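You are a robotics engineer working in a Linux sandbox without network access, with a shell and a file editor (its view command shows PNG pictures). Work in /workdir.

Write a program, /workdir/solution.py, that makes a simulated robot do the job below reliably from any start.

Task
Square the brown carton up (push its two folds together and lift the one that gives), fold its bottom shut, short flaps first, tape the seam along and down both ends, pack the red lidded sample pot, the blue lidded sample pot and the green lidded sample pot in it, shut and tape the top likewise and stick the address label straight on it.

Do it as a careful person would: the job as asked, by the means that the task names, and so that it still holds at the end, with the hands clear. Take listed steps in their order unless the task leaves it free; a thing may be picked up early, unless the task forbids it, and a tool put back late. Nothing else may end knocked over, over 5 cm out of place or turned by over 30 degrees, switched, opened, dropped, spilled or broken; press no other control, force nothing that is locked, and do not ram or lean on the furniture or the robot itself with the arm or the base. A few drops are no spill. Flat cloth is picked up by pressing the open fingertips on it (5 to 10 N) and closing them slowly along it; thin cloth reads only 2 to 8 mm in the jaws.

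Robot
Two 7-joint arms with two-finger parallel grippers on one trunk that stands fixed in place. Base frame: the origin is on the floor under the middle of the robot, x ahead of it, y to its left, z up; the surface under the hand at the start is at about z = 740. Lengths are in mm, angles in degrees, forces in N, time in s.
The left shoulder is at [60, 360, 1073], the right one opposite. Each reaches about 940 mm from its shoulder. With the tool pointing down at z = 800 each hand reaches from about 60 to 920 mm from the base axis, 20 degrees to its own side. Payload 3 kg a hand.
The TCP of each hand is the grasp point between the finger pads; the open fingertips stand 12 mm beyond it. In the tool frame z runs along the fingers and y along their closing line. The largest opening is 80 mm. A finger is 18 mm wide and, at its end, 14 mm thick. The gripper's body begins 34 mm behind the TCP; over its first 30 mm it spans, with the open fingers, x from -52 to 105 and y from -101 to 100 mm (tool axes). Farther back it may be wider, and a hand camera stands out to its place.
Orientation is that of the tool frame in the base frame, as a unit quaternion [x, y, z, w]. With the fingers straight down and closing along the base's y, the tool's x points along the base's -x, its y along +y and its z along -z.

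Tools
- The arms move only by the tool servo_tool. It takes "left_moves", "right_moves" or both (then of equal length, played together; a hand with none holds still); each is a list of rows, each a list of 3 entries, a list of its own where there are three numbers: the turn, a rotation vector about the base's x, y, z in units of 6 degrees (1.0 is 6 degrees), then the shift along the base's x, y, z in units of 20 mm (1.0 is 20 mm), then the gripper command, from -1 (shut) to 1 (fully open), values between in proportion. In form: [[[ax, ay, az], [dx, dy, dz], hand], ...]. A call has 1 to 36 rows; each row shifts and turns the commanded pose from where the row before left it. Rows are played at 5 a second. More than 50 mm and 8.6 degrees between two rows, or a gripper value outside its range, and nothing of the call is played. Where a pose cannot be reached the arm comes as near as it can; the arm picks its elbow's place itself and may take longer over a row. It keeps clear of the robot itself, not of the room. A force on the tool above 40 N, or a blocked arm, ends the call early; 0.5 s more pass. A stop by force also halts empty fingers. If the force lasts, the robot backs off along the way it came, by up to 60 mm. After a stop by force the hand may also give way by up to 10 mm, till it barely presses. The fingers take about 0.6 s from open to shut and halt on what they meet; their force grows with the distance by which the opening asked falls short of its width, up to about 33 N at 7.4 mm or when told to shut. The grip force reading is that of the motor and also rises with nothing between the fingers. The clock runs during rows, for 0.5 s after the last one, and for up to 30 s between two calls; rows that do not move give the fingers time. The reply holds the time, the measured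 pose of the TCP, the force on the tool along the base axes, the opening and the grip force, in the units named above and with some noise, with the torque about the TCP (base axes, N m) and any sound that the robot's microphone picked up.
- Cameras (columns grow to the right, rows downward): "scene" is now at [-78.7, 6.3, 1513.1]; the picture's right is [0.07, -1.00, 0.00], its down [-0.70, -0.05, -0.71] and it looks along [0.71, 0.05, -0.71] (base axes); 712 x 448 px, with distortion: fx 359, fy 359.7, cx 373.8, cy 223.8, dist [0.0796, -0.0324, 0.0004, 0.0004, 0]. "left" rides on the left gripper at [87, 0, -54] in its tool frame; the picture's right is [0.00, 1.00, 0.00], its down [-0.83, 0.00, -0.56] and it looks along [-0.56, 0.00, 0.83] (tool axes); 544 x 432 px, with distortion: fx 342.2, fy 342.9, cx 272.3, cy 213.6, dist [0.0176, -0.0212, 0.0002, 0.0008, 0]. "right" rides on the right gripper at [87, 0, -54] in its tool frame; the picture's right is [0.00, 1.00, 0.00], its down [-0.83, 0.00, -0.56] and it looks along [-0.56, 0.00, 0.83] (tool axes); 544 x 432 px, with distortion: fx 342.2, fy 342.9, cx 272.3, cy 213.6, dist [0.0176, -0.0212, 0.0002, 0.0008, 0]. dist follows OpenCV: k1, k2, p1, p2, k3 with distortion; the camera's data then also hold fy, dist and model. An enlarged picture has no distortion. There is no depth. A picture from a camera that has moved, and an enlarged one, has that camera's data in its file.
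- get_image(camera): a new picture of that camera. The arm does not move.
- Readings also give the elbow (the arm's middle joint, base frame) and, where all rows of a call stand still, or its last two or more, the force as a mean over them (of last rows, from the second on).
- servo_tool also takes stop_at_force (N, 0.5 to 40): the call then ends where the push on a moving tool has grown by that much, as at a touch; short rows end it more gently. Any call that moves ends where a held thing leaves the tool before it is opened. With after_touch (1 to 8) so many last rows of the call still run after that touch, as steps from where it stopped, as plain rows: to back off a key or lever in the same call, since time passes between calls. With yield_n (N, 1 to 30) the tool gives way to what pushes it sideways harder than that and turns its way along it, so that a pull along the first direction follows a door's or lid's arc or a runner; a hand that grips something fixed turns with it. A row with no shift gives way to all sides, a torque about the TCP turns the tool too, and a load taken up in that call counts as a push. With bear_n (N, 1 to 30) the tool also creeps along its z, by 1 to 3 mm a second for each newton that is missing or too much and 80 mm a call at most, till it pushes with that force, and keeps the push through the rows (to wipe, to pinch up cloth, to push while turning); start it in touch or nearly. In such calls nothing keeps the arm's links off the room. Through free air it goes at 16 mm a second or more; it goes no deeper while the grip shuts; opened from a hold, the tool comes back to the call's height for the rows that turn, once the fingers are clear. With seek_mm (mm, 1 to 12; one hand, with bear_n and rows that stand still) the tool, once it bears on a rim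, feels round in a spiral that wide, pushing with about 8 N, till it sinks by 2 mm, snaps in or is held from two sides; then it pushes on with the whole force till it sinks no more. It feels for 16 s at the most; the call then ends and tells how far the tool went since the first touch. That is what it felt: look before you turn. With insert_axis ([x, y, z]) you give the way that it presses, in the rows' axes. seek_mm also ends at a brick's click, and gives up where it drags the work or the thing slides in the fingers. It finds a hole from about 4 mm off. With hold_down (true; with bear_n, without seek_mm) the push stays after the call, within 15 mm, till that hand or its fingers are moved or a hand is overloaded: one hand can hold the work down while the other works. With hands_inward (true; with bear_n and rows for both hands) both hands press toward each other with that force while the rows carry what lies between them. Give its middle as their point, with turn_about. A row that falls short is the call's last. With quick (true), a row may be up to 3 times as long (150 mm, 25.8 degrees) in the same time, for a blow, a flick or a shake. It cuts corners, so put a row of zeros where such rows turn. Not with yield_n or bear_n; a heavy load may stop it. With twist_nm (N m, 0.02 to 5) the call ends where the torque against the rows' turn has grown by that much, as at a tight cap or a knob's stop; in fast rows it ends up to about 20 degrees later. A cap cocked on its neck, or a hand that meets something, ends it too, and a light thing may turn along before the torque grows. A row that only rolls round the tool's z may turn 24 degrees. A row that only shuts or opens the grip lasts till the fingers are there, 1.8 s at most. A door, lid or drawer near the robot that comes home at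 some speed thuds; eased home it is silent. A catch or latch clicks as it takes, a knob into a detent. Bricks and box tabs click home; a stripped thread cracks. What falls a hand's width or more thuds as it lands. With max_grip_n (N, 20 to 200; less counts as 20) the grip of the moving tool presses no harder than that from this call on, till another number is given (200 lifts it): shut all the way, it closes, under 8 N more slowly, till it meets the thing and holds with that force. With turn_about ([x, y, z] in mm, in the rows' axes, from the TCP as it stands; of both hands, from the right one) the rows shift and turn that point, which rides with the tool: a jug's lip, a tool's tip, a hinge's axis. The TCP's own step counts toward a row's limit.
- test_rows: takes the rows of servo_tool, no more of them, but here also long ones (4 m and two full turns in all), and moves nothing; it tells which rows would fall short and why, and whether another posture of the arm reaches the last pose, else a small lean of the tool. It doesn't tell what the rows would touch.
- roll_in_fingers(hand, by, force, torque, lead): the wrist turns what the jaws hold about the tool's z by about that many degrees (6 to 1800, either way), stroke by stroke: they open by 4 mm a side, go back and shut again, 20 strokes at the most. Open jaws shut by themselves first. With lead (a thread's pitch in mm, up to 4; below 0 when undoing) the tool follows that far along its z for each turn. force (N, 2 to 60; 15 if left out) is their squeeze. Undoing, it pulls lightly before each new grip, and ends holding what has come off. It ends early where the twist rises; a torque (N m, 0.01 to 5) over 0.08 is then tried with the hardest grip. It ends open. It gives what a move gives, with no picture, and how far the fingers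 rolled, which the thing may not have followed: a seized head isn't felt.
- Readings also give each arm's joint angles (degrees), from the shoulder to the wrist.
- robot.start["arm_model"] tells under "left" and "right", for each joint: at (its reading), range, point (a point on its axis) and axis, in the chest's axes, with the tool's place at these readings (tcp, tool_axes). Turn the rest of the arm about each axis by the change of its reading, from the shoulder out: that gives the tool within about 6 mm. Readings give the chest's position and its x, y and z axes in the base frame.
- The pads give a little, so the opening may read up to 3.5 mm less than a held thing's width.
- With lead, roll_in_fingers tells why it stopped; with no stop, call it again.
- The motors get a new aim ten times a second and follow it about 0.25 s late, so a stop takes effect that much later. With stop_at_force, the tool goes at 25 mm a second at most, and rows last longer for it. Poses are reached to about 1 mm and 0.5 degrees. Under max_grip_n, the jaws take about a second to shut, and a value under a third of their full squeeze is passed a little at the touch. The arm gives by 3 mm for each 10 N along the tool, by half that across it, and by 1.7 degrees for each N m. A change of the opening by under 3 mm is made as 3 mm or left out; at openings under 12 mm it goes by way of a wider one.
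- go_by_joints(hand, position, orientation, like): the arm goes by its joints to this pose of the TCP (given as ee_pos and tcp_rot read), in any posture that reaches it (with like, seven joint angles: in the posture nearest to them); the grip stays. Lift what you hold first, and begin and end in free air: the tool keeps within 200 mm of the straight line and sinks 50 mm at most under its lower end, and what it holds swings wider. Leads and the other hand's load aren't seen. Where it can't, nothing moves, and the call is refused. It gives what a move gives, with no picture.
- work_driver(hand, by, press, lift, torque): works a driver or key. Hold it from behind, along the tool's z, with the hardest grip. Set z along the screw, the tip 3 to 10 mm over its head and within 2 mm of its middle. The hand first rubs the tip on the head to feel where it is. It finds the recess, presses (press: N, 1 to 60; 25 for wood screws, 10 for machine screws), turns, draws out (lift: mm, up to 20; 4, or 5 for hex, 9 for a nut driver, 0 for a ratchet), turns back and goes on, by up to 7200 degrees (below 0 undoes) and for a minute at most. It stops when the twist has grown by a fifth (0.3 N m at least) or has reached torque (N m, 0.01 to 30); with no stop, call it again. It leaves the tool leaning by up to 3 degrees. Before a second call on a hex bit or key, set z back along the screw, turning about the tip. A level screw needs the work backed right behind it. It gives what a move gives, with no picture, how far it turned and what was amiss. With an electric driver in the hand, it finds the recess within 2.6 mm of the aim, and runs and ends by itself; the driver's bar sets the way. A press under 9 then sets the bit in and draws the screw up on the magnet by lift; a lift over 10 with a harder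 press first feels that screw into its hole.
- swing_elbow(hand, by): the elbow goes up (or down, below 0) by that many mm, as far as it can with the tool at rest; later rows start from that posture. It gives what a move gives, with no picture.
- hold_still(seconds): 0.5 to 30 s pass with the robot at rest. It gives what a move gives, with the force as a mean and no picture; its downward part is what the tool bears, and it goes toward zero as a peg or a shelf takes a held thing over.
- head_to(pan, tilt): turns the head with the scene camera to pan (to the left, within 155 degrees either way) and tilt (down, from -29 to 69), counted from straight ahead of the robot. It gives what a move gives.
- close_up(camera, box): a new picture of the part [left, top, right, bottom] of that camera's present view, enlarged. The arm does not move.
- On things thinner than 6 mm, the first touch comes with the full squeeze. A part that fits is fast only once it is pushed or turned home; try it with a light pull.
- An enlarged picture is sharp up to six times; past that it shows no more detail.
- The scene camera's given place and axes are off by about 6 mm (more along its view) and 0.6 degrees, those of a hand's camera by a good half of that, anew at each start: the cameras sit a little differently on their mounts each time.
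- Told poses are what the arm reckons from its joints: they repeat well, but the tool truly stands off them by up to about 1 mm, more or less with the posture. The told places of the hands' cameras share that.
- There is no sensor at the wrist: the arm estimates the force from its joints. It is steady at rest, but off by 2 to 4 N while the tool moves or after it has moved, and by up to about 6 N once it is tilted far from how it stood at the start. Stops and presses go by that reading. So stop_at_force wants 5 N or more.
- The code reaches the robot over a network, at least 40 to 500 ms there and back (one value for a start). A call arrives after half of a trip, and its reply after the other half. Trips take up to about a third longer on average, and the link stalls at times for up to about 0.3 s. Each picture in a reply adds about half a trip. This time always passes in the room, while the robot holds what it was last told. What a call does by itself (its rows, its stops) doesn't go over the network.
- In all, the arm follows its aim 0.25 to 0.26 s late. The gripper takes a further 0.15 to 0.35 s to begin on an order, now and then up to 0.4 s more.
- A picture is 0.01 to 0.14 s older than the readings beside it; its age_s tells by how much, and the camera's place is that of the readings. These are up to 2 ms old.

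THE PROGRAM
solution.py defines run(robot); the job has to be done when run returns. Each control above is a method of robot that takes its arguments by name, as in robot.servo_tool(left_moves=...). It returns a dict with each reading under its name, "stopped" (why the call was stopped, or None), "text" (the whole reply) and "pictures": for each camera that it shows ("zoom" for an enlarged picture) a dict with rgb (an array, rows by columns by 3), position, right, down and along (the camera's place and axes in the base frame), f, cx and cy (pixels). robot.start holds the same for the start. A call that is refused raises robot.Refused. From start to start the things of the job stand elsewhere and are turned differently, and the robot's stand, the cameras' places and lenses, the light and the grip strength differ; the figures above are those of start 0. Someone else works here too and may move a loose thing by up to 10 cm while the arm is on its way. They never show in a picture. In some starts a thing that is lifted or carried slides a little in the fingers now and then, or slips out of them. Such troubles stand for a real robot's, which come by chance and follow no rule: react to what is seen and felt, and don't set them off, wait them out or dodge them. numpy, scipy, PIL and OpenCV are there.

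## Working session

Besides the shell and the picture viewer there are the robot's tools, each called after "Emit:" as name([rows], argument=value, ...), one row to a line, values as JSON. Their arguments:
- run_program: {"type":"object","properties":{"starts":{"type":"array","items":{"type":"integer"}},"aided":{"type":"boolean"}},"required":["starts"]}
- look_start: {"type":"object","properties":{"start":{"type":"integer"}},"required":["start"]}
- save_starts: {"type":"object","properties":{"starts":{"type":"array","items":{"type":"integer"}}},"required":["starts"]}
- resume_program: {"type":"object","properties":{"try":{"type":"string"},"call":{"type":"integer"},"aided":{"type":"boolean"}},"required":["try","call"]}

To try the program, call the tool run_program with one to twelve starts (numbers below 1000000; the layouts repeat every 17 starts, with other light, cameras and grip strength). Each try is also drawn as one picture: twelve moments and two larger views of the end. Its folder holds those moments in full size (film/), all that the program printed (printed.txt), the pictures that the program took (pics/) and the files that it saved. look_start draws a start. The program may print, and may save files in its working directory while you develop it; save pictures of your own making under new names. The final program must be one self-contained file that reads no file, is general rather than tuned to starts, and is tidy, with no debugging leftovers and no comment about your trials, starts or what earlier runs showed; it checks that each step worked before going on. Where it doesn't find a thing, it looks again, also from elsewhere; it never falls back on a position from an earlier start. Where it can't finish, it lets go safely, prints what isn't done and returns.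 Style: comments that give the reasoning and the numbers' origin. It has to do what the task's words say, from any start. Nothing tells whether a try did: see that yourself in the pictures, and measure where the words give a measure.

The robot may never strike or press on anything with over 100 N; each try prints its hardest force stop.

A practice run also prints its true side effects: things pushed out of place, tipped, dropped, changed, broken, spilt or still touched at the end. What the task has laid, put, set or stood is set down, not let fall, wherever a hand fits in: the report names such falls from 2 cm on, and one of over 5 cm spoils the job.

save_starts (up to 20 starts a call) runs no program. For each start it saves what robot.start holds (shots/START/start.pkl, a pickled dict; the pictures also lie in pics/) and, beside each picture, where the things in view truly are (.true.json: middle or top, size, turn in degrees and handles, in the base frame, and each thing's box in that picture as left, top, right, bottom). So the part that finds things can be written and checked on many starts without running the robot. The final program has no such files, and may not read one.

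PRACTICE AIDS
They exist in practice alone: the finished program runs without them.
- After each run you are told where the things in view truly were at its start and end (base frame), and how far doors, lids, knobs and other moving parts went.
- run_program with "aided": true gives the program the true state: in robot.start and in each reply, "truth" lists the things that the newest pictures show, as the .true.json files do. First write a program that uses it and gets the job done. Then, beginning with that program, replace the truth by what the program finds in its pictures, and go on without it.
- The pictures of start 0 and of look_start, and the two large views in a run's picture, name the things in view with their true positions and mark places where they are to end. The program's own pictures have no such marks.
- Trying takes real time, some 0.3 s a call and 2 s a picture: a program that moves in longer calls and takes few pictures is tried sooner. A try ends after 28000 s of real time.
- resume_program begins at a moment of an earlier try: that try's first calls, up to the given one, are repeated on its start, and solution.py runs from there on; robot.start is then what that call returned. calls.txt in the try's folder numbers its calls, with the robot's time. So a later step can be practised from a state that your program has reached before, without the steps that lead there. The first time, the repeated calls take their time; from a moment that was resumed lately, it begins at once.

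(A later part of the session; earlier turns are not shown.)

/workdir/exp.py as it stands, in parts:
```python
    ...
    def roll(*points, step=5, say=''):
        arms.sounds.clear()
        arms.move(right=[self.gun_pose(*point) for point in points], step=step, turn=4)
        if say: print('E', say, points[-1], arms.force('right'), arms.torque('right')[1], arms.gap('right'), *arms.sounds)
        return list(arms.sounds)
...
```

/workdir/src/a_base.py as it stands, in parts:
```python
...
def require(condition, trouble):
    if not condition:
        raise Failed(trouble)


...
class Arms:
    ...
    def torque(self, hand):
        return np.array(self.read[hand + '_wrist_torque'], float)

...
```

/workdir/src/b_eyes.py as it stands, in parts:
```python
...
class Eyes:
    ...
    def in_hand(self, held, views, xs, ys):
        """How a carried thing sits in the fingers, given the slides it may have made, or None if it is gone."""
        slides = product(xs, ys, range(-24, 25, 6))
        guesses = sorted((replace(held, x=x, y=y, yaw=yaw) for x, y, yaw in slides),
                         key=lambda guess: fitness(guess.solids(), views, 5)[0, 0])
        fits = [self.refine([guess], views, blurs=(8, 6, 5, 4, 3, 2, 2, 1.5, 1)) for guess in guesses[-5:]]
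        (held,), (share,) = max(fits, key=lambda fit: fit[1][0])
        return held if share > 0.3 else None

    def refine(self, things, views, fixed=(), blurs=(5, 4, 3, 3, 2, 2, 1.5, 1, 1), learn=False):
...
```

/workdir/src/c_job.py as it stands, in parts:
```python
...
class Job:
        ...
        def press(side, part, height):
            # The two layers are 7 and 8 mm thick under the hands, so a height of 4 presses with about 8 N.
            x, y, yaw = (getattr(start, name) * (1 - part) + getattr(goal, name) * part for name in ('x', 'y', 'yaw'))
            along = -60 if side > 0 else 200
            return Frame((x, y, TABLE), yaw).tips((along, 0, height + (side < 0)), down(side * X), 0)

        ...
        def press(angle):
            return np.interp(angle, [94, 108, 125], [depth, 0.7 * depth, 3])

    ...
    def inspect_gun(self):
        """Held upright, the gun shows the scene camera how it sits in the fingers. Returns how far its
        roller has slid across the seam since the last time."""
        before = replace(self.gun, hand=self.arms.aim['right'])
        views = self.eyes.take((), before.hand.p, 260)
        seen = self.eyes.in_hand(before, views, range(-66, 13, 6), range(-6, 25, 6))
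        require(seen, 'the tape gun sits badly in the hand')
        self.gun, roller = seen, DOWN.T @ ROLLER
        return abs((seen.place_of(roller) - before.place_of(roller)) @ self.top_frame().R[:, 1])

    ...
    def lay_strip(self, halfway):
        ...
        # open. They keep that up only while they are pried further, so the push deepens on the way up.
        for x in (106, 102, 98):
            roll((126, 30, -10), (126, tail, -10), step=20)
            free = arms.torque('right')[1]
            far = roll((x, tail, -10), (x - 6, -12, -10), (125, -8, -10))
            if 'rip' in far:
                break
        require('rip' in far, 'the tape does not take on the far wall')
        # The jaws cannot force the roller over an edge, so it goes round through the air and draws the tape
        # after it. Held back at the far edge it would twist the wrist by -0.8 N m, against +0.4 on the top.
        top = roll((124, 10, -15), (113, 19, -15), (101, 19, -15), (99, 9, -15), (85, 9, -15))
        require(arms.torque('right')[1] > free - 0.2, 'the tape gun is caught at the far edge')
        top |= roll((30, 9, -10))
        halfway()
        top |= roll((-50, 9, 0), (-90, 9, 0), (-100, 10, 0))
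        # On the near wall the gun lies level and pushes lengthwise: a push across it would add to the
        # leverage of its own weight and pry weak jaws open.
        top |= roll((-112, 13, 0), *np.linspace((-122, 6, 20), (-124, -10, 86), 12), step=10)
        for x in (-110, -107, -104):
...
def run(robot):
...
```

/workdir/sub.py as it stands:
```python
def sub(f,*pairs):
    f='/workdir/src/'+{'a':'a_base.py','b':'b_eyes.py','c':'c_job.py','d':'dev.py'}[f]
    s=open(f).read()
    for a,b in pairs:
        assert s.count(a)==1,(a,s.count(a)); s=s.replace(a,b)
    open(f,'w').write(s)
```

```bash
cd /workdir && cat runs/114*/log.txt | grep -v heard | cut -c1-150
```

```text
10 shut and tape the top [call 248 t614]
E --- top threshold
E free (85, 15, -15) [-2.2  1.8 -3.6] -0.34 22.1
E top (85, 14, -15) [-1.9  1.7 -3.5] -0.22 22.1
E top (85, 13.3, -15) [-1.8  1.9 -3.3] -0.24 22.1
E top (85, 12.6, -15) [-1.5  1.4 -3.1] -0.21 22.1
E top (85, 12, -15) [-1.5  1.3 -3. ] -0.21 22.1
E top (85, 11.4, -15) [-1.   0.7 -0.1] 0.06 22.1
E top (85, 10.8, -15) [-1.5  0.6 -0.2] -0.01 22.1
E top (85, 10.2, -15) [-1.   0.7  2.6] 0.06 22.1 rip
E top (85, 9.5, -15) [-0.8  0.9  3.9] 0.16 22.1
E part (60, 130, -10) [-2.3  3.1 -4.5] -0.21 22.1 snap
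E free (119, -35, -15) [-1.8  1.4 -5.4] -0.11 22.1
E wall (116, -35, -15) [-1.   1.9 -5.3] -0.2 22.1
E wall (114, -35, -15) [ 0.2  1.6 -5.4] -0.65 22.1
E wall (112, -35, -15) [ 1.4  1.5 -4.9] -0.81 22.1
E wall (110, -35, -15) [ 2.1  1.8 -5.4] -0.83 22.4
E wall (106, -35, -15) [ 3.  -0.1 -4.9] -0.63 22.6
E wall (102, -35, -15) [ 3.9  0.6 -3.9] -0.83 23.1 rip
E wall (98, -35, -15) [ 3.9  1.3 -5.2] -0.86 23.4
E wall (94, -35, -15) [ 3.8  0.7 -4.8] -0.87 23.9
E wall (90, -35, -15) [ 4.1  0.1 -5.3] -0.84 24.4
E wall (86, -35, -15) [ 4.5  0.1 -5.6] -0.99 25.0
E wall (82, -35, -15) [ 5.2  0.6 -5. ] -0.8 25.5
E off (126, -35, -15) [-0.3  1.3 -4.8] -0.23 22.1
   fmax 19 7 
```

```bash
cd /workdir && python3 - <<'P'
from sub import sub
sub('c',("""        # The tape takes from 3 N on, about all that weak jaws can push across the gun before they are pried
        # open. They keep that up only while they are pried further, so the push deepens on the way up.
        for x in (106, 102, 98):
            roll((126, 30, -10), (126, tail, -10), step=20)
            free = arms.torque('right')[1]
            far = roll((x, tail, -10), (x - 6, -12, -10), (125, -8, -10))
            if 'rip' in far:
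                break
        require('rip' in far, 'the tape does not take on the far wall')
""","""        def press(x, z):
            # As the gun gives, its roller sinks by a quarter of that way. The force needs a moment to build up.
            return roll(*[(x, z + (112 - x) / 4, -5)] * 3)

        # The tape takes from about 5 N on, more than weak jaws can push across the gun before they are pried
        # open. Their push still grows as they are pried further, so it deepens on the way up.
        roll((126, 30, -5), (126, tail, -5), step=20)
        free = arms.torque('right')[1]
        for x in (108, 102, 96, 90):
            far = press(x, tail)
            if 'rip' in far:
                break
        require('rip' in far, 'the tape does not take on the far wall')
        far |= press(x - 6, tail + 15) | press(x - 12, tail + 30) | roll((125, -8, -10))
"""))
P
./ln "def press(x, z)"; ./ln "return far == top"; for s in 29 30 32; do ./mk from 110:$s 10 stop=11 tries=1 quiet; done
```

```text
1482
resume 110_start29 call 248
resume 110_start30 call 245
resume 110_start32 call 257
```

```bash
cd /workdir && ./mk from 110:29 10 stop=11 tries=1 quiet forces=0.1 l0=1450 l1=1482
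```

```text
resume 110_start29 call 248
```

Emit:
resume_program(try="110_start29", call=248, aided=true)

```text
start 29: the program ran to its end; ended at 701 s after 76 calls; force stops 0; side effects: none; picture: runs/115_start29/film.png
truly, at the start (base frame, mm): brown carton middle [693.0, 78.0, 742.0], turned -85.0 degrees; red lidded sample pot middle [580.0, -227.0, 770.0], turned -88.0 degrees; brown carton inside top [643.0, 73.0, 813.0], turned -85.0 degrees; blue lidded sample pot middle [660.0, -224.0, 770.0], turned -88.0 degrees; green lidded sample pot middle [739.0, -222.0, 770.0], turned -88.0 degrees; address label middle [728.0, 318.0, 823.0], turned -111.0 degrees; label feeder middle [758.0, 306.0, 785.0], turned -111.0 degrees; red tape gun middle [701.0, -348.0, 777.0], turned 2.0 degrees; label board middle [743.0, 312.0, 744.0], turned -111.0 degrees; sample board middle [708.0, -308.0, 744.0], turned -88.0 degrees; brown carton right bottom flap middle [621.0, -99.0, 744.0], turned to -0.0 degrees (shut 90.0, open 0.0); brown carton back bottom flap middle [614.0, -70.0, 751.0], turned to 0.0 degrees (shut 90.0, open 0.0); brown carton left bottom flap middle [603.0, 100.0, 748.0], turned to 0.0 degrees (shut 90.0, open 0.0); brown carton left wall middle [690.0, 108.0, 748.0], turned to 2.0 degrees (shut 90.0, open 0.0); brown carton front bottom flap middle [602.0, 70.0, 742.0], turned to 0.0 degrees (shut 90.0, open 0.0); brown carton right wall middle [708.0, -92.0, 744.0], turned to 2.0 degrees (shut 90.0, open 0.0)
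truly, at the end (base frame, mm): brown carton middle [604.0, -75.0, 797.0], turned 177.0 degrees; address label middle [728.0, 318.0, 823.0], turned -111.0 degrees; brown carton back top flap middle [603.0, 33.0, 853.0], turned to 90.3 degrees (shut 90.0, open 0.0); brown carton front top flap middle [606.0, -39.0, 853.0], turned to 90.2 degrees (shut 90.0, open 0.0); brown carton right top flap middle [539.0, 2.0, 849.0], turned to 90.0 degrees (shut 90.0, open 0.0); brown carton left top flap middle [671.0, -8.0, 849.0], turned to 90.0 degrees (shut 90.0, open 0.0); brown carton back wall middle [605.0, 69.0, 797.0], turned to 92.7 degrees (shut 90.0, open 0.0); brown carton right wall middle [503.0, 3.0, 797.0], turned to 87.3 degrees (shut 90.0, open 0.0); brown carton left wall middle [707.0, -8.0, 797.0], turned to 87.3 degrees (shut 90.0, open 0.0); brown carton back bottom flap middle [603.0, 33.0, 742.0], turned to 90.0 degrees (shut 90.0, open 0.0); label feeder middle [758.0, 306.0, 785.0], turned -111.0 degrees
truly, parts that move: brown carton right bottom flap turns from 90 (shut) to 0 (open) degrees: -0 at the start, -0 to 172 on the way, 89.7 at the end; brown carton back bottom flap turns from 90 (shut) to 0 (open) degrees: 0 at the start, 0 to 90.4 on the way, 90 at the end; brown carton left bottom flap turns from 90 (shut) to 0 (open) degrees: 0 at the start, 0 to 172 on the way, 89.7 at the end; brown carton left wall turns from 90 (shut) to 0 (open) degrees: 2 at the start, 2 to 135 on the way, 87.3 at the end; brown carton front bottom flap turns from 90 (shut) to 0 (open) degrees: 0 at the start, -0.3 to 90.3 on the way, 90 at the end; brown carton right wall turns from 90 (shut) to 0 (open) degrees: 2 at the start, 2 to 135 on the way, 87.3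 at the end; brown carton back wall turns from 90 (shut) to 0 (open) degrees: 178 at the start, 45 to 178 on the way, 92.7 at the end; brown carton left top flap turns from 90 (shut) to 0 (open) degrees: 0 at the start, -107.7 to 137.2 on the way, 90 at the end
!   slid gun lifted [-0.6 -0.3  5.1] y 0 22.1 FL [-0.7  4.4 17.8] [603.0, -75.0, 797.0]
!   roller moved 19.3
!   slid gun mid [-5.2 -0.2  5.8] y 2 22.6 FL [-1.4  2.8 18.4] [603.0, -75.0, 797.0]
```

```bash
cd /workdir && ./mk from 110:30 10 stop=11 tries=1 quiet forces=0.1 l0=1450 l1=1482
```

```text
resume 110_start30 call 245
```

Emit:
resume_program(try="110_start30", call=245, aided=true)

```text
start 30: the program ran to its end; ended at 711 s after 74 calls; force stops 0; side effects: none; picture: runs/116_start30/film.png
truly, at the start (base frame, mm): brown carton middle [675.0, 62.0, 742.0], turned -95.0 degrees; red lidded sample pot middle [572.0, -240.0, 770.0], turned -89.0 degrees; brown carton inside top [625.0, 66.0, 813.0], turned -95.0 degrees; blue lidded sample pot middle [652.0, -238.0, 770.0], turned -89.0 degrees; green lidded sample pot middle [732.0, -237.0, 770.0], turned -89.0 degrees; address label middle [715.0, 286.0, 823.0], turned -66.0 degrees; label feeder middle [745.0, 300.0, 785.0], turned -66.0 degrees; label board middle [730.0, 293.0, 744.0], turned -66.0 degrees; red tape gun middle [692.0, -362.0, 777.0], turned 1.0 degrees; sample board middle [698.0, -322.0, 744.0], turned -89.0 degrees; brown carton right wall middle [661.0, -108.0, 744.0], turned to 2.0 degrees (shut 90.0, open 0.0); brown carton left bottom flap middle [590.0, 99.0, 748.0], turned to 0.0 degrees (shut 90.0, open 0.0); brown carton left wall middle [677.0, 92.0, 748.0], turned to 2.0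 degrees (shut 90.0, open 0.0); brown carton right bottom flap middle [574.0, -100.0, 744.0], turned to -0.0 degrees (shut 90.0, open 0.0); brown carton back wall middle [663.0, -77.0, 751.0], turned to 178.0 degrees (shut 90.0, open 0.0); brown carton back bottom flap middle [572.0, -70.0, 751.0], turned to 0.0 degrees (shut 90.0, open 0.0)
truly, at the end (base frame, mm): brown carton middle [606.0, -91.0, 797.0], turned 178.0 degrees; address label middle [715.0, 286.0, 823.0], turned -66.0 degrees; brown carton back top flap middle [604.0, 17.0, 853.0], turned to 90.3 degrees (shut 90.0, open 0.0); brown carton front top flap middle [608.0, -55.0, 853.0], turned to 90.2 degrees (shut 90.0, open 0.0); brown carton right top flap middle [540.0, -15.0, 849.0], turned to 90.0 degrees (shut 90.0, open 0.0); brown carton back wall middle [605.0, 53.0, 797.0], turned to 92.8 degrees (shut 90.0, open 0.0); brown carton left top flap middle [672.0, -23.0, 849.0], turned to 90.0 degrees (shut 90.0, open 0.0); brown carton right wall middle [504.0, -15.0, 797.0], turned to 87.2 degrees (shut 90.0, open 0.0); brown carton right bottom flap middle [540.0, -15.0, 745.0], turned to 89.7 degrees (shut 90.0, open 0.0); brown carton back bottom flap middle [604.0, 17.0, 742.0], turned to 90.0 degrees (shut 90.0, open 0.0); brown carton left wall middle [708.0, -23.0, 797.0], turned to 87.2 degrees (shut 90.0, open 0.0); red tape gun middle [679.0, -365.0, 777.0], turned -1.0 degrees; label feeder middle [745.0, 300.0, 785.0], turned -66.0 degrees; sample board middle [697.0, -324.0, 744.0], turned -89.0 degrees
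truly, parts that move: brown carton right wall turns from 90 (shut) to 0 (open) degrees: 2 at the start, 2 to 135 on the way, 87.2 at the end; brown carton left bottom flap turns from 90 (shut) to 0 (open) degrees: 0 at the start, 0 to 172 on the way, 89.7 at the end; brown carton left wall turns from 90 (shut) to 0 (open) degrees: 2 at the start, 2 to 135 on the way, 87.2 at the end; brown carton right bottom flap turns from 90 (shut) to 0 (open) degrees: -0 at the start, -0 to 172 on the way, 89.7 at the end; brown carton back wall turns from 90 (shut) to 0 (open) degrees: 178 at the start, 45 to 178 on the way, 92.8 at the end; brown carton back bottom flap turns from 90 (shut) to 0 (open) degrees: 0 at the start, 0 to 90.4 on the way, 90 at the end; brown carton right top flap turns from 90 (shut) to 0 (open) degrees: -0 at the start, -108.6 to 136.7 on the way, 90 at the end; brown carton front bottom flap turns from 90 (shut) to 0 (open) degrees: 0 at the start, -0.1 to 90.4 on the way, 90 at the end
!   slid gun mid [-6.   0.3  1.6] y 1 22.3 FL [-0.4 -2.7 19.1] [604.0, -91.0, 797.0]
```

```bash
cd /workdir && for r in 115 116; do sed -n '/gun lifted/,$p' runs/${r}_*/log.txt | sed -E "s/F \('[a-z_]*', ([0-9]+)\) \[[^]]*\]/\1/; s/  */ /g; s/'heard: //" | cut -c1-130; done
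```

```text
! slid gun lifted [-0.6 -0.3 5.1] y 0 22.1 FL [-0.7 4.4 17.8] [603.0, -75.0, 797.0]
 gun aside [-1.3 0. 5.6] y 0 22.1 FL [-1.6 3.1 18.9] [603.0, -75.0, 797.0]
 in hand held [-1.9 0.9 6.1] q 0.54
! roller moved 19.3
 1464 [-1.7, 2.7, -4.2] 22.1 [775. -10. 984.] [] [0.08, -0.11, -0.18]
 1460 [3.5, 1.1, -5.0] 22.6 [758. -10. 985.] [] [0.44, -0.79, 0.08]
 1460 [4.2, 1.5, -5.2] 23.1 [753. -10. 986.] [] [0.32, -0.88, -0.12]
 1460 [3.7, 1.1, -5.3] 23.9 [747. -9. 988.] [rip'] [0.19, -0.86, 0.06]
 1460 [2.8, 1.8, -6.0] 24.4 [ 741. -8. 1004.] [rip'] [0.36, -0.77, -0.31]
 1460 [2.7, 1.5, -4.9] 25.2 [ 734. -8. 1021.] [rip'] [0.25, -0.83, -0.31]
 1471 [-2.3, 0.2, -4.8] 22.1 [ 788. -10. 1012.] [] [0.27, -0.19, -0.07]
 1474 [1.4, 0.5, 2.8] 22.4 [ 763. -9. 1027.] [rip'] [0.45, 0.26, 0.05]
 1476 [1.6, 2.0, 4.4] 22.6 [ 694. -5. 1032.] [rip, rip'] [0.33, 0.15, -0.08]
! slid gun mid [-5.2 -0.2 5.8] y 2 22.6 FL [-1.4 2.8 18.4] [603.0, -75.0, 797.0]
 1478 [-0.4, 2.2, -3.8] 22.4 [ 533. 3. 1039.] [rip, rip, rip'] [0.32, 0.19, -0.1]
 1481 [0.2, 1.2, -2.1] 22.1 [304. 15. 889.] [] [0.16, 0.08, 0.03]
 heard 310 ('lay_strip', 1486) snap
 gun aside [-5.6 -0.1 6.5] y 0 22.1 FL [-1.4 1.1 19. ] [604.0, -75.0, 797.0]
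 in hand held [-7.6 1.4 6.5] q 0.52
 roller moved 1.1
 joints left [-102.4, 31.4, 108.8, 125.1, -31.6, 69.4, 21.8] -> [13.4, -8.6, -15.1, 126.7, -2.6, 61.8, -0.5] off [0. 0.5 0. ] 4.6s
 look seal bottom [604.3 -2.4 -2.9 92.9 90. 90. 90. 90. ] err [-0.4 0.4 0.1 0.4 0. 0. -0.3 -0.2] q 0.44
 fmax 21 13 ['snap']
 gun lifted [-2.8 0.5 0.2] y 1 22.0 FL [-1.1 -0.6 20.1] [604.0, -91.0, 797.0]
 gun aside [-3.7 0.6 0.7] y 0 22.0 FL [-0.7 -2.8 19.5] [604.0, -91.0, 797.0]
 in hand held [-3.3 0.6 1.5] q 0.54
 roller moved 5.0
 1464 [3.2, -1.0, -2.6] 22.0 [776. -24. 985.] [] [-0.1, 0.04, 0.38]
 1460 [7.0, 0.4, -5.5] 22.3 [759. -24. 987.] [] [0.13, -0.68, 0.37]
 1460 [7.4, 0.1, -5.5] 23.0 [754. -24. 988.] [rip'] [0.14, -0.65, 0.39]
 1460 [7.2, -0.7, -5.6] 23.8 [ 748. -24. 1004.] [rip'] [0.09, -0.64, 0.4]
 1460 [7.2, -1.3, -4.7] 24.5 [ 742. -23. 1020.] [rip'] [-0.09, -0.77, 0.34]
 1471 [1.9, -0.8, -4.1] 22.0 [ 790. -25. 1013.] [] [-0.19, -0.06, 0.18]
 1474 [4.6, -1.0, 5.8] 22.0 [ 765. -24. 1029.] [rip'] [-0.05, 0.53, 0.32]
 1476 [5.0, -0.6, 4.4] 22.3 [ 695. -21. 1034.] [rip, rip'] [0.07, 0.53, 0.4]
! slid gun mid [-6. 0.3 1.6] y 1 22.3 FL [-0.4 -2.7 19.1] [604.0, -91.0, 797.0]
 1478 [2.8, -0.8, -5.1] 22.3 [ 534. -15. 1041.] [rip, rip, rip, rip'] [0.1, 0.16, 0.44]
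 1481 [2.1, -0.9, -3.6] 22.0 [303. -7. 890.] [] [-0.06, 0.18, 0.29]
 heard 305 ('lay_strip', 1486) snap
 gun aside [-6.2 0.7 1.5] y -0 22.0 FL [ 1.8 -3.4 17. ] [606.0, -91.0, 797.0]
 in hand held [-10.6 0.9 1.4] q 0.43
 roller moved 0.3
 joints left [-101.7, 31.8, 108.5, 124.8, -32.0, 69.8, 22.4] -> [10.6, -8.6, -12.4, 126.8, -1.9, 61.6, -0.7] off [ 0.1 -0.3 0.1] 4
 look seal bottom [605. -18.6 -2.2 93.3 90. 90. 90. 90. ] err [-0.8 0.4 0. 0.6 0. 0. -0.3 -0.2] q 0.41
 fmax 22 10 ['snap']
```

```bash
cd /workdir && python3 - <<'P'
from sub import sub
s=open('src/c_job.py').read()
i=s.index("        def press(x, z):\n            # As the gun gives"); j=s.index("        # The jaws cannot force the roller over an edge")
new='''        # The tape takes from about 5 N on, more than weak jaws can push across the gun before they are pried
        # open. Their push still grows as they are pried further, so it deepens till the tape is heard to run.
        # That needs a moment at rest, and the roller sinks by a fifth of the way that the gun gives.
        roll((126, 30, -5), (126, tail, -5), step=20)
        free, x, far = arms.torque('right')[1], 108, set()
        for z in (tail, tail + 14, tail + 28):
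            while not roll(*[(x, z + (112 - x) / 5, -5)] * 3):
                x -= 6
                require(x > 70, 'the tape does not take on the far wall')
            far.update(arms.sounds)
'''
s=s[:i]+new+s[j:]
s=s.replace("top = roll((124, 10, -15), (113, 19, -15)","top = roll((125, -10, -5), (124, 10, -15), (113, 19, -15)")
open('src/c_job.py','w').write(s)
sub('c',("range(-66, 13, 6), range(-6, 25, 6))","range(-66, 7, 6), range(-6, 25, 6))"))
sub('b',("""        (held,), (share,) = max(fits, key=lambda fit: fit[1][0])
        return held if share > 0.3 else None
""","""        share, held = max(((share * (held.x < max(xs) + 3), held) for (held,), (share,) in fits), key=lambda fit: fit[0])
        return held if share > 0.3 else None
"""))
P
cat t11.py
```

```text
from vis import *
import time,random
from multiprocessing import Pool
def one(run):
    out=[]
    try: L=looks(run)
    except Exception as e: return []
    for i,l in enumerate(L):
        if l['who'][-1]=='inspect_gun' and 'zoom' in l['files'] and L[i-1]['kind']=='gun aside' and l['kind']=='inspect_gun':
            E=Eyes(None); E.mounts[:]=l['mounts']; E.known=l['known']; V=views(E,l,('zoom',))
            gun=Gun(600,-350,0); rest=gun.frame(gun.foot+HANDLE_HEIGHT-2); grip=Pose(rest.point(62,0,0),rest.R@DOWN,44)
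            hand=Pose(E.arms.place('right'),E.arms.attitude('right'),0)
            g=L[i-1]['T'].get('red tape gun')
            if not g: continue
            R,p=hand.R,hand.p; h,c=R.T@(vec(*g['handles'][0])-p),R.T@(vec(*g['centre'])-p); d=h-c; yaw=-np.degrees(np.arctan2(d[2],d[0])); t=h-rot(Y,yaw)@vec(62,0,-2)
            true=Held(t[0],t[2],yaw,gun,grip,hand); ROLLER=DOWN.T@vec(172.8,-33.1,2.5); rt=true.place_of(ROLLER)
            row=[]
            for dx,dy,dyaw in((0,0,0),(-55,5,3),(20,0,0)):
                fake=Held(dx,dy,dyaw).correct(hand); t0=time.time()
                s=E.in_hand(Held(0,0,0,gun,grip,fake),V,range(-66,25,6),range(-6,25,6))
                row.append(R.T@(s.place_of(ROLLER)-rt) if s else vec(99,99,99))
            out.append((run,np.array(row)[:,[0,2]].ravel(),time.time()-t0))
    return out
runs=[os.path.basename(d) for d in sorted(glob.glob('runs/10[01]*'))]
with Pool(6) as P:
    A=[x for o in P.map(one,runs) for x in o]
E=np.array([a[1] for a in A]); print(len(A), 'mean',E.mean(0),'max',abs(E).max(0),'t',np.mean([a[2] for a in A]))
for r,e,t in A:
    if abs(e).max()>5: print(r,e)
```

```bash
cd /workdir && python3 - <<'P'
from sub import sub
sub('b',("""        share, held = max(((share * (held.x < max(xs) + 3), held) for (held,), (share,) in fits), key=lambda fit: fit[0])
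        return held if share > 0.3 else None
""","""        likely = {share: held for (held,), (share,) in fits if share > 0.3 and held.x < max(xs) + 3}
        return likely[max(likely)] if likely else None
"""))
P
./mk quiet; sed -i 's/range(-66,25,6)/range(-66,7,6)/; s/(20,0,0)/(-20,8,0)/; s#runs/10\[01\]\*#runs/1[01][01]*#' t11.py; head -5 vis.py data.py | cut -c1-160; time python3 t11.py
```

```text
==> vis.py <==
from data import *
exec(open('/workdir/src/a_base.py').read()+open('/workdir/src/b_eyes.py').read())
np.set_printoptions(precision=1, suppress=True, linewidth=200)
def views(E,l,cams=('left','right','zoom')):
    E.arms=Arms.__new__(Arms); E.arms.read=l['read']; o=[]

==> data.py <==
import pickle,glob,os,json,cv2,numpy as np
def loadpic(f):
    p={k:(np.array(v) if isinstance(v,list) else v) for k,v in json.load(open(f[:-4]+'.json')).items()}
    p['rgb']=cv2.imread(f)[...,::-1].copy(); p['file']=f; return p
def looks(run):
91 mean [-0.1  1.4  0.5  1.3  0.2  1.4] max [ 3.6  4.6 24.7  5.4 24.7  4.6] t 6.63368170601981
101_start29 [ 1.   1.7  1.2  1.7 24.7  0.6]
110_start18 [ -0.6   3.3  -0.6   3.3 -10.6   3.3]
110_start29 [ 3.6  0.6 16.9  0.5  7.9  0.4]
110_start30 [ 0.3  0.7 24.7 -5.4  1.   0.5]
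real	5m49.273s
user	11m23.545s
sys	0m0.826s
```

Emit:
run_program(starts=[32,34,35,36,39,41], aided=true)

```text
start 32: the program ran to its end; ended at 837 s after 372 calls; force stops 0; side effects: none; picture: runs/117_start32/film.png
truly, at the start (base frame, mm): brown carton middle [735.0, 50.0, 742.0], turned -86.0 degrees; red lidded sample pot middle [574.0, -250.0, 770.0], turned -85.0 degrees; brown carton inside top [686.0, 46.0, 813.0], turned -86.0 degrees; blue lidded sample pot middle [654.0, -243.0, 770.0], turned -85.0 degrees; green lidded sample pot middle [734.0, -236.0, 770.0], turned -85.0 degrees; address label middle [646.0, 283.0, 823.0], turned -94.0 degrees; label feeder middle [679.0, 281.0, 785.0], turned -94.0 degrees; label board middle [663.0, 282.0, 744.0], turned -94.0 degrees; brown carton left bottom flap middle [646.0, 73.0, 748.0], turned to 0.0 degrees (shut 90.0, open 0.0); brown carton right bottom flap middle [660.0, -126.0, 744.0], turned to -0.0 degrees (shut 90.0, open 0.0); brown carton back bottom flap middle [654.0, -96.0, 751.0], turned to 0.0 degrees (shut 90.0, open 0.0); red tape gun middle [703.0, -364.0, 777.0], turned 5.0 degrees; sample board middle [706.0, -324.0, 744.0], turned -85.0 degrees; brown carton left wall middle [733.0, 80.0, 748.0], turned to 2.0 degrees (shut 90.0, open 0.0); brown carton front bottom flap middle [644.0, 43.0, 742.0], turned to 0.0 degrees (shut 90.0, open 0.0); brown carton back wall middle [745.0, -90.0, 751.0], turned to 178.0 degrees (shut 90.0, open 0.0)
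truly, at the end (base frame, mm): brown carton middle [661.0, -103.0, 797.0], turned 178.0 degrees; address label middle [657.0, 0.0, 855.0], turned -92.0 degrees; label feeder middle [680.0, 281.0, 785.0], turned -94.0 degrees; red tape gun middle [693.0, -364.0, 777.0], turned 5.0 degrees; brown carton front top flap middle [662.0, -68.0, 853.0], turned to 90.2 degrees (shut 90.0, open 0.0); sample board middle [706.0, -324.0, 744.0], turned -85.0 degrees; label board middle [664.0, 282.0, 744.0], turned -94.0 degrees; brown carton right top flap middle [594.0, -28.0, 849.0], turned to 90.0 degrees (shut 90.0, open 0.0); brown carton left top flap middle [726.0, -35.0, 849.0], turned to 90.0 degrees (shut 90.0, open 0.0); brown carton right wall middle [558.0, -28.0, 797.0], turned to 87.3 degrees (shut 90.0, open 0.0); brown carton back top flap middle [658.0, 5.0, 853.0], turned to 90.3 degrees (shut 90.0, open 0.0)
truly, parts that move: brown carton left bottom flap turns from 90 (shut) to 0 (open) degrees: 0 at the start, 0 to 172 on the way, 89.7 at the end; brown carton right bottom flap turns from 90 (shut) to 0 (open) degrees: -0 at the start, -0 to 172 on the way, 89.7 at the end; brown carton back bottom flap turns from 90 (shut) to 0 (open) degrees: 0 at the start, 0 to 90.4 on the way, 90 at the end; brown carton left wall turns from 90 (shut) to 0 (open) degrees: 2 at the start, 2 to 135 on the way, 87.3 at the end; brown carton front bottom flap turns from 90 (shut) to 0 (open) degrees: 0 at the start, 0 to 90.4 on the way, 90 at the end; brown carton back wall turns from 90 (shut) to 0 (open) degrees: 178 at the start, 45 to 178 on the way, 92.7 at the end; brown carton right wall turns from 90 (shut) to 0 (open) degrees: 2 at the start, 2 to 135 on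 the way, 87.3 at the end; brown carton left top flap turns from 90 (shut) to 0 (open) degrees: 0 at the start, -105.1 to 135.4 on the way, 90 at the end
!  look turn_over end [651.9 -35.7 -2. 89.8] err [-0.1 -4.7 -0.3 -0.2] <<< q 0.39
!   slid gun lifted [-3.8  0.5 16. ] y 0 22.1 FL [ 0.8 -2.5 19. ] [605.0, -104.0, 797.0]
!   roller moved 49.6
!   slid gun mid [-9.3 -0.3 15.2] y 1 22.1 FL [ 1.  -2.7 18.4] [605.0, -104.0, 797.0]
The label lies 0 degrees off the line of the carton.
Done.

start 34: the program ran to its end; ended at 826 s after 365 calls; force stops 0; side effects: none; picture: runs/117_start34/film.png
truly, at the start (base frame, mm): brown carton middle [676.0, 52.0, 742.0], turned -86.0 degrees; red lidded sample pot middle [581.0, -239.0, 770.0], turned -89.0 degrees; brown carton inside top [626.0, 49.0, 813.0], turned -86.0 degrees; blue lidded sample pot middle [661.0, -238.0, 770.0], turned -89.0 degrees; green lidded sample pot middle [741.0, -236.0, 770.0], turned -89.0 degrees; address label middle [678.0, 265.0, 823.0], turned -79.0 degrees; brown carton right bottom flap middle [600.0, -123.0, 744.0], turned to -0.0 degrees (shut 90.0, open 0.0); brown carton back bottom flap middle [594.0, -93.0, 751.0], turned to 0.0 degrees (shut 90.0, open 0.0); red tape gun middle [701.0, -362.0, 777.0], turned 1.0 degrees; sample board middle [708.0, -322.0, 745.0], turned -89.0 degrees; brown carton left bottom flap middle [587.0, 77.0, 748.0], turned to 0.0 degrees (shut 90.0, open 0.0); brown carton right wall middle [687.0, -117.0, 744.0], turned to 2.0 degrees (shut 90.0, open 0.0); label feeder middle [711.0, 271.0, 785.0], turned -79.0 degrees; brown carton back wall middle [685.0, -87.0, 751.0], turned to 178.0 degrees (shut 90.0, open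 0.0); brown carton front bottom flap middle [585.0, 46.0, 742.0], turned to 0.0 degrees (shut 90.0, open 0.0); label board middle [695.0, 268.0, 744.0], turned -79.0 degrees
truly, at the end (base frame, mm): brown carton middle [661.0, -89.0, 797.0], turned 178.0 degrees; address label middle [659.0, 10.0, 855.0], turned -93.0 degrees; red tape gun middle [695.0, -361.0, 777.0], turned 1.0 degrees; label feeder middle [712.0, 271.0, 785.0], turned -79.0 degrees; sample board middle [708.0, -322.0, 745.0], turned -89.0 degrees; brown carton front top flap middle [662.0, -54.0, 853.0], turned to 90.2 degrees (shut 90.0, open 0.0); label board middle [696.0, 268.0, 744.0], turned -79.0 degrees; brown carton right top flap middle [594.0, -13.0, 849.0], turned to 89.9 degrees (shut 90.0, open 0.0); brown carton left top flap middle [726.0, -21.0, 849.0], turned to 89.9 degrees (shut 90.0, open 0.0); brown carton right wall middle [558.0, -13.0, 797.0], turned to 87.2 degrees (shut 90.0, open 0.0); brown carton back top flap middle [658.0, 19.0, 853.0], turned to 90.2 degrees (shut 90.0, open 0.0); brown carton back wall middle [660.0, 54.0, 797.0], turned to 92.8 degrees (shut 90.0, open 0.0)
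truly, parts that move: brown carton right bottom flap turns from 90 (shut) to 0 (open) degrees: -0 at the start, -0 to 172 on the way, 89.7 at the end; brown carton back bottom flap turns from 90 (shut) to 0 (open) degrees: 0 at the start, 0 to 90.4 on the way, 90 at the end; brown carton left bottom flap turns from 90 (shut) to 0 (open) degrees: 0 at the start, 0 to 172 on the way, 89.7 at the end; brown carton right wall turns from 90 (shut) to 0 (open) degrees: 2 at the start, 2 to 135 on the way, 87.2 at the end; brown carton back wall turns from 90 (shut) to 0 (open) degrees: 178 at the start, 45 to 178 on the way, 92.8 at the end; brown carton front bottom flap turns from 90 (shut) to 0 (open) degrees: 0 at the start, 0 to 90.4 on the way, 90 at the end; brown carton left wall turns from 90 (shut) to 0 (open) degrees: 2 at the start, 2 to 135 on the way, 87.2 at the end; brown carton left top flap turns from 90 (shut) to 0 (open) degrees: 0 at the start, -108.8 to 137.6 on the way, 89.9 at the end
!  look turn_over end [651.1 -22.2 -2.4 89.5] err [-0.4 -4.7 -0.7 -0.5] <<< q 0.42
The label lies 0 degrees off the line of the carton.
Done.

start 35: the program ran to its end; ended at 956 s after 365 calls; force stops 0; side effects: none; picture: runs/117_start35/film.png
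truly, at the start (base frame, mm): brown carton middle [714.0, 65.0, 742.0], turned -94.0 degrees; red lidded sample pot middle [594.0, -214.0, 770.0], turned -96.0 degrees; brown carton inside top [665.0, 68.0, 813.0], turned -94.0 degrees; blue lidded sample pot middle [673.0, -222.0, 770.0], turned -96.0 degrees; green lidded sample pot middle [752.0, -230.0, 770.0], turned -96.0 degrees; address label middle [689.0, 310.0, 823.0], turned -83.0 degrees; brown carton left bottom flap middle [629.0, 101.0, 748.0], turned to 0.0 degrees (shut 90.0, open 0.0); brown carton front bottom flap middle [623.0, 71.0, 742.0], turned to 0.0 degrees (shut 90.0, open 0.0); brown carton left wall middle [716.0, 95.0, 748.0], turned to 2.0 degrees (shut 90.0, open 0.0); brown carton back bottom flap middle [613.0, -68.0, 751.0], turned to 0.0 degrees (shut 90.0, open 0.0); label feeder middle [722.0, 314.0, 785.0], turned -83.0 degrees; brown carton right bottom flap middle [615.0, -99.0, 744.0], turned to -0.0 degrees (shut 90.0, open 0.0); label board middle [706.0, 312.0, 744.0], turned -83.0 degrees; brown carton back wall middle [704.0, -75.0, 751.0], turned to 178.0 degrees (shut 90.0, open 0.0); brown carton left top flap middle [803.0, 89.0, 748.0], turned to 0.0 degrees (shut 90.0, open 0.0); red tape gun middle [698.0, -350.0, 777.0], turned -6.0 degrees
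truly, at the end (base frame, mm): brown carton middle [655.0, -62.0, 797.0], turned 173.0 degrees; address label middle [661.0, 41.0, 855.0], turned -97.0 degrees; red tape gun middle [687.0, -353.0, 777.0], turned -7.0 degrees; label feeder middle [722.0, 315.0, 785.0], turned -83.0 degrees; sample board middle [709.0, -312.0, 744.0], turned -96.0 degrees; label board middle [706.0, 312.0, 744.0], turned -83.0 degrees; brown carton front top flap middle [659.0, -27.0, 853.0], turned to 90.2 degrees (shut 90.0, open 0.0); brown carton back top flap middle [661.0, 46.0, 853.0], turned to 90.2 degrees (shut 90.0, open 0.0); brown carton right top flap middle [594.0, 18.0, 849.0], turned to 89.9 degrees (shut 90.0, open 0.0); brown carton back wall middle [665.0, 81.0, 797.0], turned to 92.8 degrees (shut 90.0, open 0.0); brown carton left top flap middle [725.0, 0.0, 849.0], turned to 89.9 degrees (shut 90.0, open 0.0); brown carton right wall middle [558.0, 21.0, 797.0], turned to 87.2 degrees (shut 90.0, open 0.0)
truly, parts that move: brown carton left bottom flap turns from 90 (shut) to 0 (open) degrees: 0 at the start, 0 to 172 on the way, 89.7 at the end; brown carton front bottom flap turns from 90 (shut) to 0 (open) degrees: 0 at the start, 0 to 90.4 on the way, 90 at the end; brown carton left wall turns from 90 (shut) to 0 (open) degrees: 2 at the start, 2 to 135 on the way, 87.2 at the end; brown carton back bottom flap turns from 90 (shut) to 0 (open) degrees: 0 at the start, 0 to 90.4 on the way, 90 at the end; brown carton right bottom flap turns from 90 (shut) to 0 (open) degrees: -0 at the start, -0 to 172 on the way, 89.7 at the end; brown carton back wall turns from 90 (shut) to 0 (open) degrees: 178 at the start, 45 to 178 on the way, 92.8 at the end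; brown carton left top flap turns from 90 (shut) to 0 (open) degrees: 0 at the start, -111.5 to 137 on the way, 89.9 at the end; brown carton right wall turns from 90 (shut) to 0 (open) degrees: 2 at the start, 2 to 135 on the way, 87.2 at the end
!  look turn_over end [648.8 5.3 -2.5 89.7] err [-0.2 -4.2 -0.2 -0.3] <<< q 0.41
The label lies 0 degrees off the line of the carton.
Done.

start 36: the program ran to its end; ended at 488 s after 251 calls; force stops 0; side effects: none; picture: runs/117_start36/film.png
truly, at the start (base frame, mm): brown carton middle [674.0, 77.0, 742.0], turned -83.0 degrees; red lidded sample pot middle [582.0, -216.0, 770.0], turned -93.0 degrees; brown carton inside top [624.0, 71.0, 813.0], turned -83.0 degrees; blue lidded sample pot middle [662.0, -220.0, 770.0], turned -93.0 degrees; green lidded sample pot middle [741.0, -224.0, 770.0], turned -93.0 degrees; address label middle [712.0, 337.0, 823.0], turned -101.0 degrees; label feeder middle [745.0, 331.0, 785.0], turned -101.0 degrees; label board middle [729.0, 334.0, 744.0], turned -101.0 degrees; brown carton left wall middle [670.0, 107.0, 748.0], turned to 2.0 degrees (shut 90.0, open 0.0); brown carton left bottom flap middle [583.0, 97.0, 748.0], turned to 0.0 degrees (shut 90.0, open 0.0); brown carton left top flap middle [757.0, 118.0, 748.0], turned to 0.0 degrees (shut 90.0, open 0.0); brown carton front bottom flap middle [583.0, 66.0, 742.0], turned to 0.0 degrees (shut 90.0, open 0.0); brown carton front top flap middle [764.0, 88.0, 742.0], turned to 0.0 degrees (shut 90.0, open 0.0); brown carton back bottom flap middle [600.0, -73.0, 751.0], turned to 0.0 degrees (shut 90.0, open 0.0); brown carton back wall middle [690.0, -62.0, 751.0], turned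 to 178.0 degrees (shut 90.0, open 0.0); red tape gun middle [694.0, -347.0, 777.0], turned -3.0 degrees
truly, at the end (base frame, mm): brown carton middle [594.0, -80.0, 866.0], turned 0.0 degrees; red lidded sample pot middle [582.0, -216.0, 769.0], turned -93.0 degrees; brown carton inside top [595.0, -8.0, 916.0], turned 0.0 degrees; blue lidded sample pot middle [660.0, -221.0, 769.0], turned -93.0 degrees; green lidded sample pot middle [733.0, -225.0, 769.0], turned -93.0 degrees; address label middle [712.0, 337.0, 823.0], turned -101.0 degrees; brown carton front bottom flap middle [594.0, -44.0, 922.0], turned to 90.3 degrees (shut 90.0, open 0.0); red tape gun middle [712.0, -347.0, 777.0], turned -3.0 degrees; label feeder middle [745.0, 331.0, 785.0], turned -101.0 degrees; brown carton left bottom flap middle [532.0, -9.0, 918.0], turned to 90.7 degrees (shut 90.0, open 0.0); sample board middle [702.0, -308.0, 744.0], turned -93.0 degrees; brown carton right bottom flap middle [664.0, -7.0, 918.0], turned to 90.8 degrees (shut 90.0, open 0.0); label board middle [729.0, 334.0, 744.0], turned -101.0 degrees; brown carton back wall middle [602.0, 63.0, 866.0], turned to 92.8 degrees (shut 90.0, open 0.0); brown carton back bottom flap middle [602.0, 28.0, 922.0], turned to 90.3 degrees (shut 90.0, open 0.0); brown carton left wall middle [496.0, -7.0, 866.0], turned to 87.2 degrees (shut 90.0, open 0.0)
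truly, parts that move: brown carton left wall turns from 90 (shut) to 0 (open) degrees: 2 at the start, 2 to 135 on the way, 87.2 at the end; brown carton left bottom flap turns from 90 (shut) to 0 (open) degrees: 0 at the start, 0 to 172 on the way, 90.7 at the end; brown carton left top flap turns from 90 (shut) to 0 (open) degrees: 0 at the start, 0 to 0 on the way, 0 at the end; brown carton front bottom flap turns from 90 (shut) to 0 (open) degrees: 0 at the start, -0.1 to 90.4 on the way, 90.3 at the end; brown carton front top flap turns from 90 (shut) to 0 (open) degrees: 0 at the start, 0 to 2 on the way, 1.7 at the end; brown carton back bottom flap turns from 90 (shut) to 0 (open) degrees: 0 at the start, 0 to 90.4 on the way, 90.3 at the end; brown carton back wall turns from 90 (shut) to 0 (open) degrees: 178 at the start, 45 to 178 on the way, 92.8 at the end; brown carton right bottom flap turns from 90 (shut) to 0 (open) degrees: -0 at the start, -0 to 172 on the way, 90.8 at the end
Trying again: the tape does not take on the far wall.
Trying again: the tape does not take on the far wall.
FAILED 5 (Failed(Failed('the tape does not take on the far wall')), [822, 48])

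start 39: the program ran to its end; ended at 785 s after 365 calls; force stops 0; side effects: none; picture: runs/117_start39/film.png
truly, at the start (base frame, mm): brown carton middle [716.0, 56.0, 742.0], turned -89.0 degrees; red lidded sample pot middle [574.0, -235.0, 770.0], turned -88.0 degrees; brown carton inside top [667.0, 55.0, 813.0], turned -89.0 degrees; blue lidded sample pot middle [653.0, -232.0, 770.0], turned -88.0 degrees; green lidded sample pot middle [733.0, -229.0, 770.0], turned -88.0 degrees; address label middle [649.0, 270.0, 823.0], turned -73.0 degrees; label feeder middle [681.0, 279.0, 785.0], turned -73.0 degrees; red tape gun middle [696.0, -355.0, 777.0], turned 2.0 degrees; label board middle [665.0, 275.0, 744.0], turned -73.0 degrees; sample board middle [702.0, -315.0, 744.0], turned -88.0 degrees; brown carton left bottom flap middle [629.0, 84.0, 748.0], turned to 0.0 degrees (shut 90.0, open 0.0); brown carton right bottom flap middle [631.0, -116.0, 744.0], turned to -0.0 degrees (shut 90.0, open 0.0); brown carton back bottom flap middle [627.0, -86.0, 751.0], turned to 0.0 degrees (shut 90.0, open 0.0); brown carton front bottom flap middle [625.0, 54.0, 742.0], turned to 0.0 degrees (shut 90.0, open 0.0); brown carton right wall middle [719.0, -115.0, 744.0], turned to 2.0 degrees (shut 90.0, open 0.0); brown carton left wall middle [716.0, 86.0, 748.0], turned to 2.0 degrees (shut 90.0, open 0.0)
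truly, at the end (base frame, mm): brown carton middle [660.0, -83.0, 797.0], turned 178.0 degrees; address label middle [657.0, 21.0, 855.0], turned -93.0 degrees; label feeder middle [680.0, 279.0, 785.0], turned -73.0 degrees; red tape gun middle [692.0, -355.0, 777.0], turned 2.0 degrees; sample board middle [701.0, -316.0, 745.0], turned -88.0 degrees; label board middle [665.0, 275.0, 744.0], turned -73.0 degrees; brown carton front top flap middle [661.0, -48.0, 853.0], turned to 90.2 degrees (shut 90.0, open 0.0); brown carton right top flap middle [593.0, -7.0, 849.0], turned to 89.9 degrees (shut 90.0, open 0.0); brown carton left top flap middle [725.0, -16.0, 849.0], turned to 89.9 degrees (shut 90.0, open 0.0); brown carton right wall middle [557.0, -8.0, 797.0], turned to 87.3 degrees (shut 90.0, open 0.0); brown carton back top flap middle [657.0, 25.0, 853.0], turned to 90.2 degrees (shut 90.0, open 0.0); brown carton back wall middle [659.0, 60.0, 797.0], turned to 92.7 degrees (shut 90.0, open 0.0)
truly, parts that move: brown carton left bottom flap turns from 90 (shut) to 0 (open) degrees: 0 at the start, 0 to 172 on the way, 89.7 at the end; brown carton right bottom flap turns from 90 (shut) to 0 (open) degrees: -0 at the start, -0 to 172 on the way, 89.7 at the end; brown carton back bottom flap turns from 90 (shut) to 0 (open) degrees: 0 at the start, 0 to 90.4 on the way, 90 at the end; brown carton front bottom flap turns from 90 (shut) to 0 (open) degrees: 0 at the start, -0.1 to 90.3 on the way, 90 at the end; brown carton right wall turns from 90 (shut) to 0 (open) degrees: 2 at the start, 2 to 135 on the way, 87.3 at the end; brown carton left wall turns from 90 (shut) to 0 (open) degrees: 2 at the start, 2 to 135 on the way, 87.3 at the end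; brown carton back wall turns from 90 (shut) to 0 (open) degrees: 178 at the start, 45 to 178 on the way, 92.7 at the end; brown carton left top flap turns from 90 (shut) to 0 (open) degrees: 0 at the start, -109.1 to 134.3 on the way, 89.9 at the end
The label lies 0 degrees off the line of the carton.
Done.

start 41: the program ran to its end; ended at 837 s after 366 calls; force stops 0; side effects: none; picture: runs/117_start41/film.png
truly, at the start (base frame, mm): brown carton middle [726.0, 122.0, 742.0], turned -110.0 degrees; red lidded sample pot middle [592.0, -167.0, 770.0], turned -96.0 degrees; brown carton inside top [680.0, 138.0, 813.0], turned -110.0 degrees; blue lidded sample pot middle [672.0, -175.0, 770.0], turned -96.0 degrees; green lidded sample pot middle [751.0, -182.0, 770.0], turned -96.0 degrees; address label middle [698.0, 365.0, 823.0], turned -72.0 degrees; red tape gun middle [698.0, -302.0, 777.0], turned -5.0 degrees; sample board middle [708.0, -263.0, 744.0], turned -96.0 degrees; brown carton left bottom flap middle [654.0, 180.0, 748.0], turned to 0.0 degrees (shut 90.0, open 0.0); label feeder middle [729.0, 375.0, 785.0], turned -72.0 degrees; brown carton front bottom flap middle [640.0, 152.0, 742.0], turned to 0.0 degrees (shut 90.0, open 0.0); brown carton right wall middle [669.0, -39.0, 744.0], turned to 2.0 degrees (shut 90.0, open 0.0); brown carton right top flap middle [752.0, -68.0, 744.0], turned to -0.0 degrees (shut 90.0, open 0.0); brown carton back wall middle [680.0, -10.0, 751.0], turned to 178.0 degrees (shut 90.0, open 0.0); brown carton back top flap middle [766.0, -40.0, 751.0], turned to 0.0 degrees (shut 90.0, open 0.0); label board middle [714.0, 370.0, 744.0], turned -72.0 degrees
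truly, at the end (base frame, mm): brown carton middle [650.0, -12.0, 797.0], turned 169.0 degrees; address label middle [662.0, 88.0, 855.0], turned -101.0 degrees; label feeder middle [730.0, 375.0, 785.0], turned -72.0 degrees; red tape gun middle [695.0, -301.0, 777.0], turned -5.0 degrees; label board middle [715.0, 370.0, 744.0], turned -72.0 degrees; sample board middle [709.0, -264.0, 744.0], turned -96.0 degrees; brown carton back top flap middle [663.0, 95.0, 853.0], turned to 90.3 degrees (shut 90.0, open 0.0); brown carton right top flap middle [595.0, 73.0, 849.0], turned to 89.9 degrees (shut 90.0, open 0.0); brown carton back wall middle [670.0, 130.0, 797.0], turned to 92.8 degrees (shut 90.0, open 0.0); brown carton right wall middle [560.0, 78.0, 797.0], turned to 87.2 degrees (shut 90.0, open 0.0); brown carton front top flap middle [656.0, 23.0, 853.0], turned to 90.2 degrees (shut 90.0, open 0.0); brown carton left top flap middle [725.0, 45.0, 849.0], turned to 89.9 degrees (shut 90.0, open 0.0)
truly, parts that move: brown carton left bottom flap turns from 90 (shut) to 0 (open) degrees: 0 at the start, 0 to 172 on the way, 89.7 at the end; brown carton front bottom flap turns from 90 (shut) to 0 (open) degrees: 0 at the start, -0.1 to 90.3 on the way, 90 at the end; brown carton right wall turns from 90 (shut) to 0 (open) degrees: 2 at the start, 2 to 135 on the way, 87.2 at the end; brown carton right top flap turns from 90 (shut) to 0 (open) degrees: -0 at the start, -109.5 to 136.2 on the way, 89.9 at the end; brown carton back wall turns from 90 (shut) to 0 (open) degrees: 178 at the start, 45 to 178 on the way, 92.8 at the end; brown carton back top flap turns from 90 (shut) to 0 (open) degrees: 0 at the start, -124.2 to 90.4 on the way, 90.3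 at the end; brown carton left wall turns from 90 (shut) to 0 (open) degrees: 2 at the start, 2 to 135 on the way, 87.2 at the end; brown carton right bottom flap turns from 90 (shut) to 0 (open) degrees: -0 at the start, -0 to 172 on the way, 89.7 at the end
The label lies 0 degrees off the line of the carton.
Done.
```

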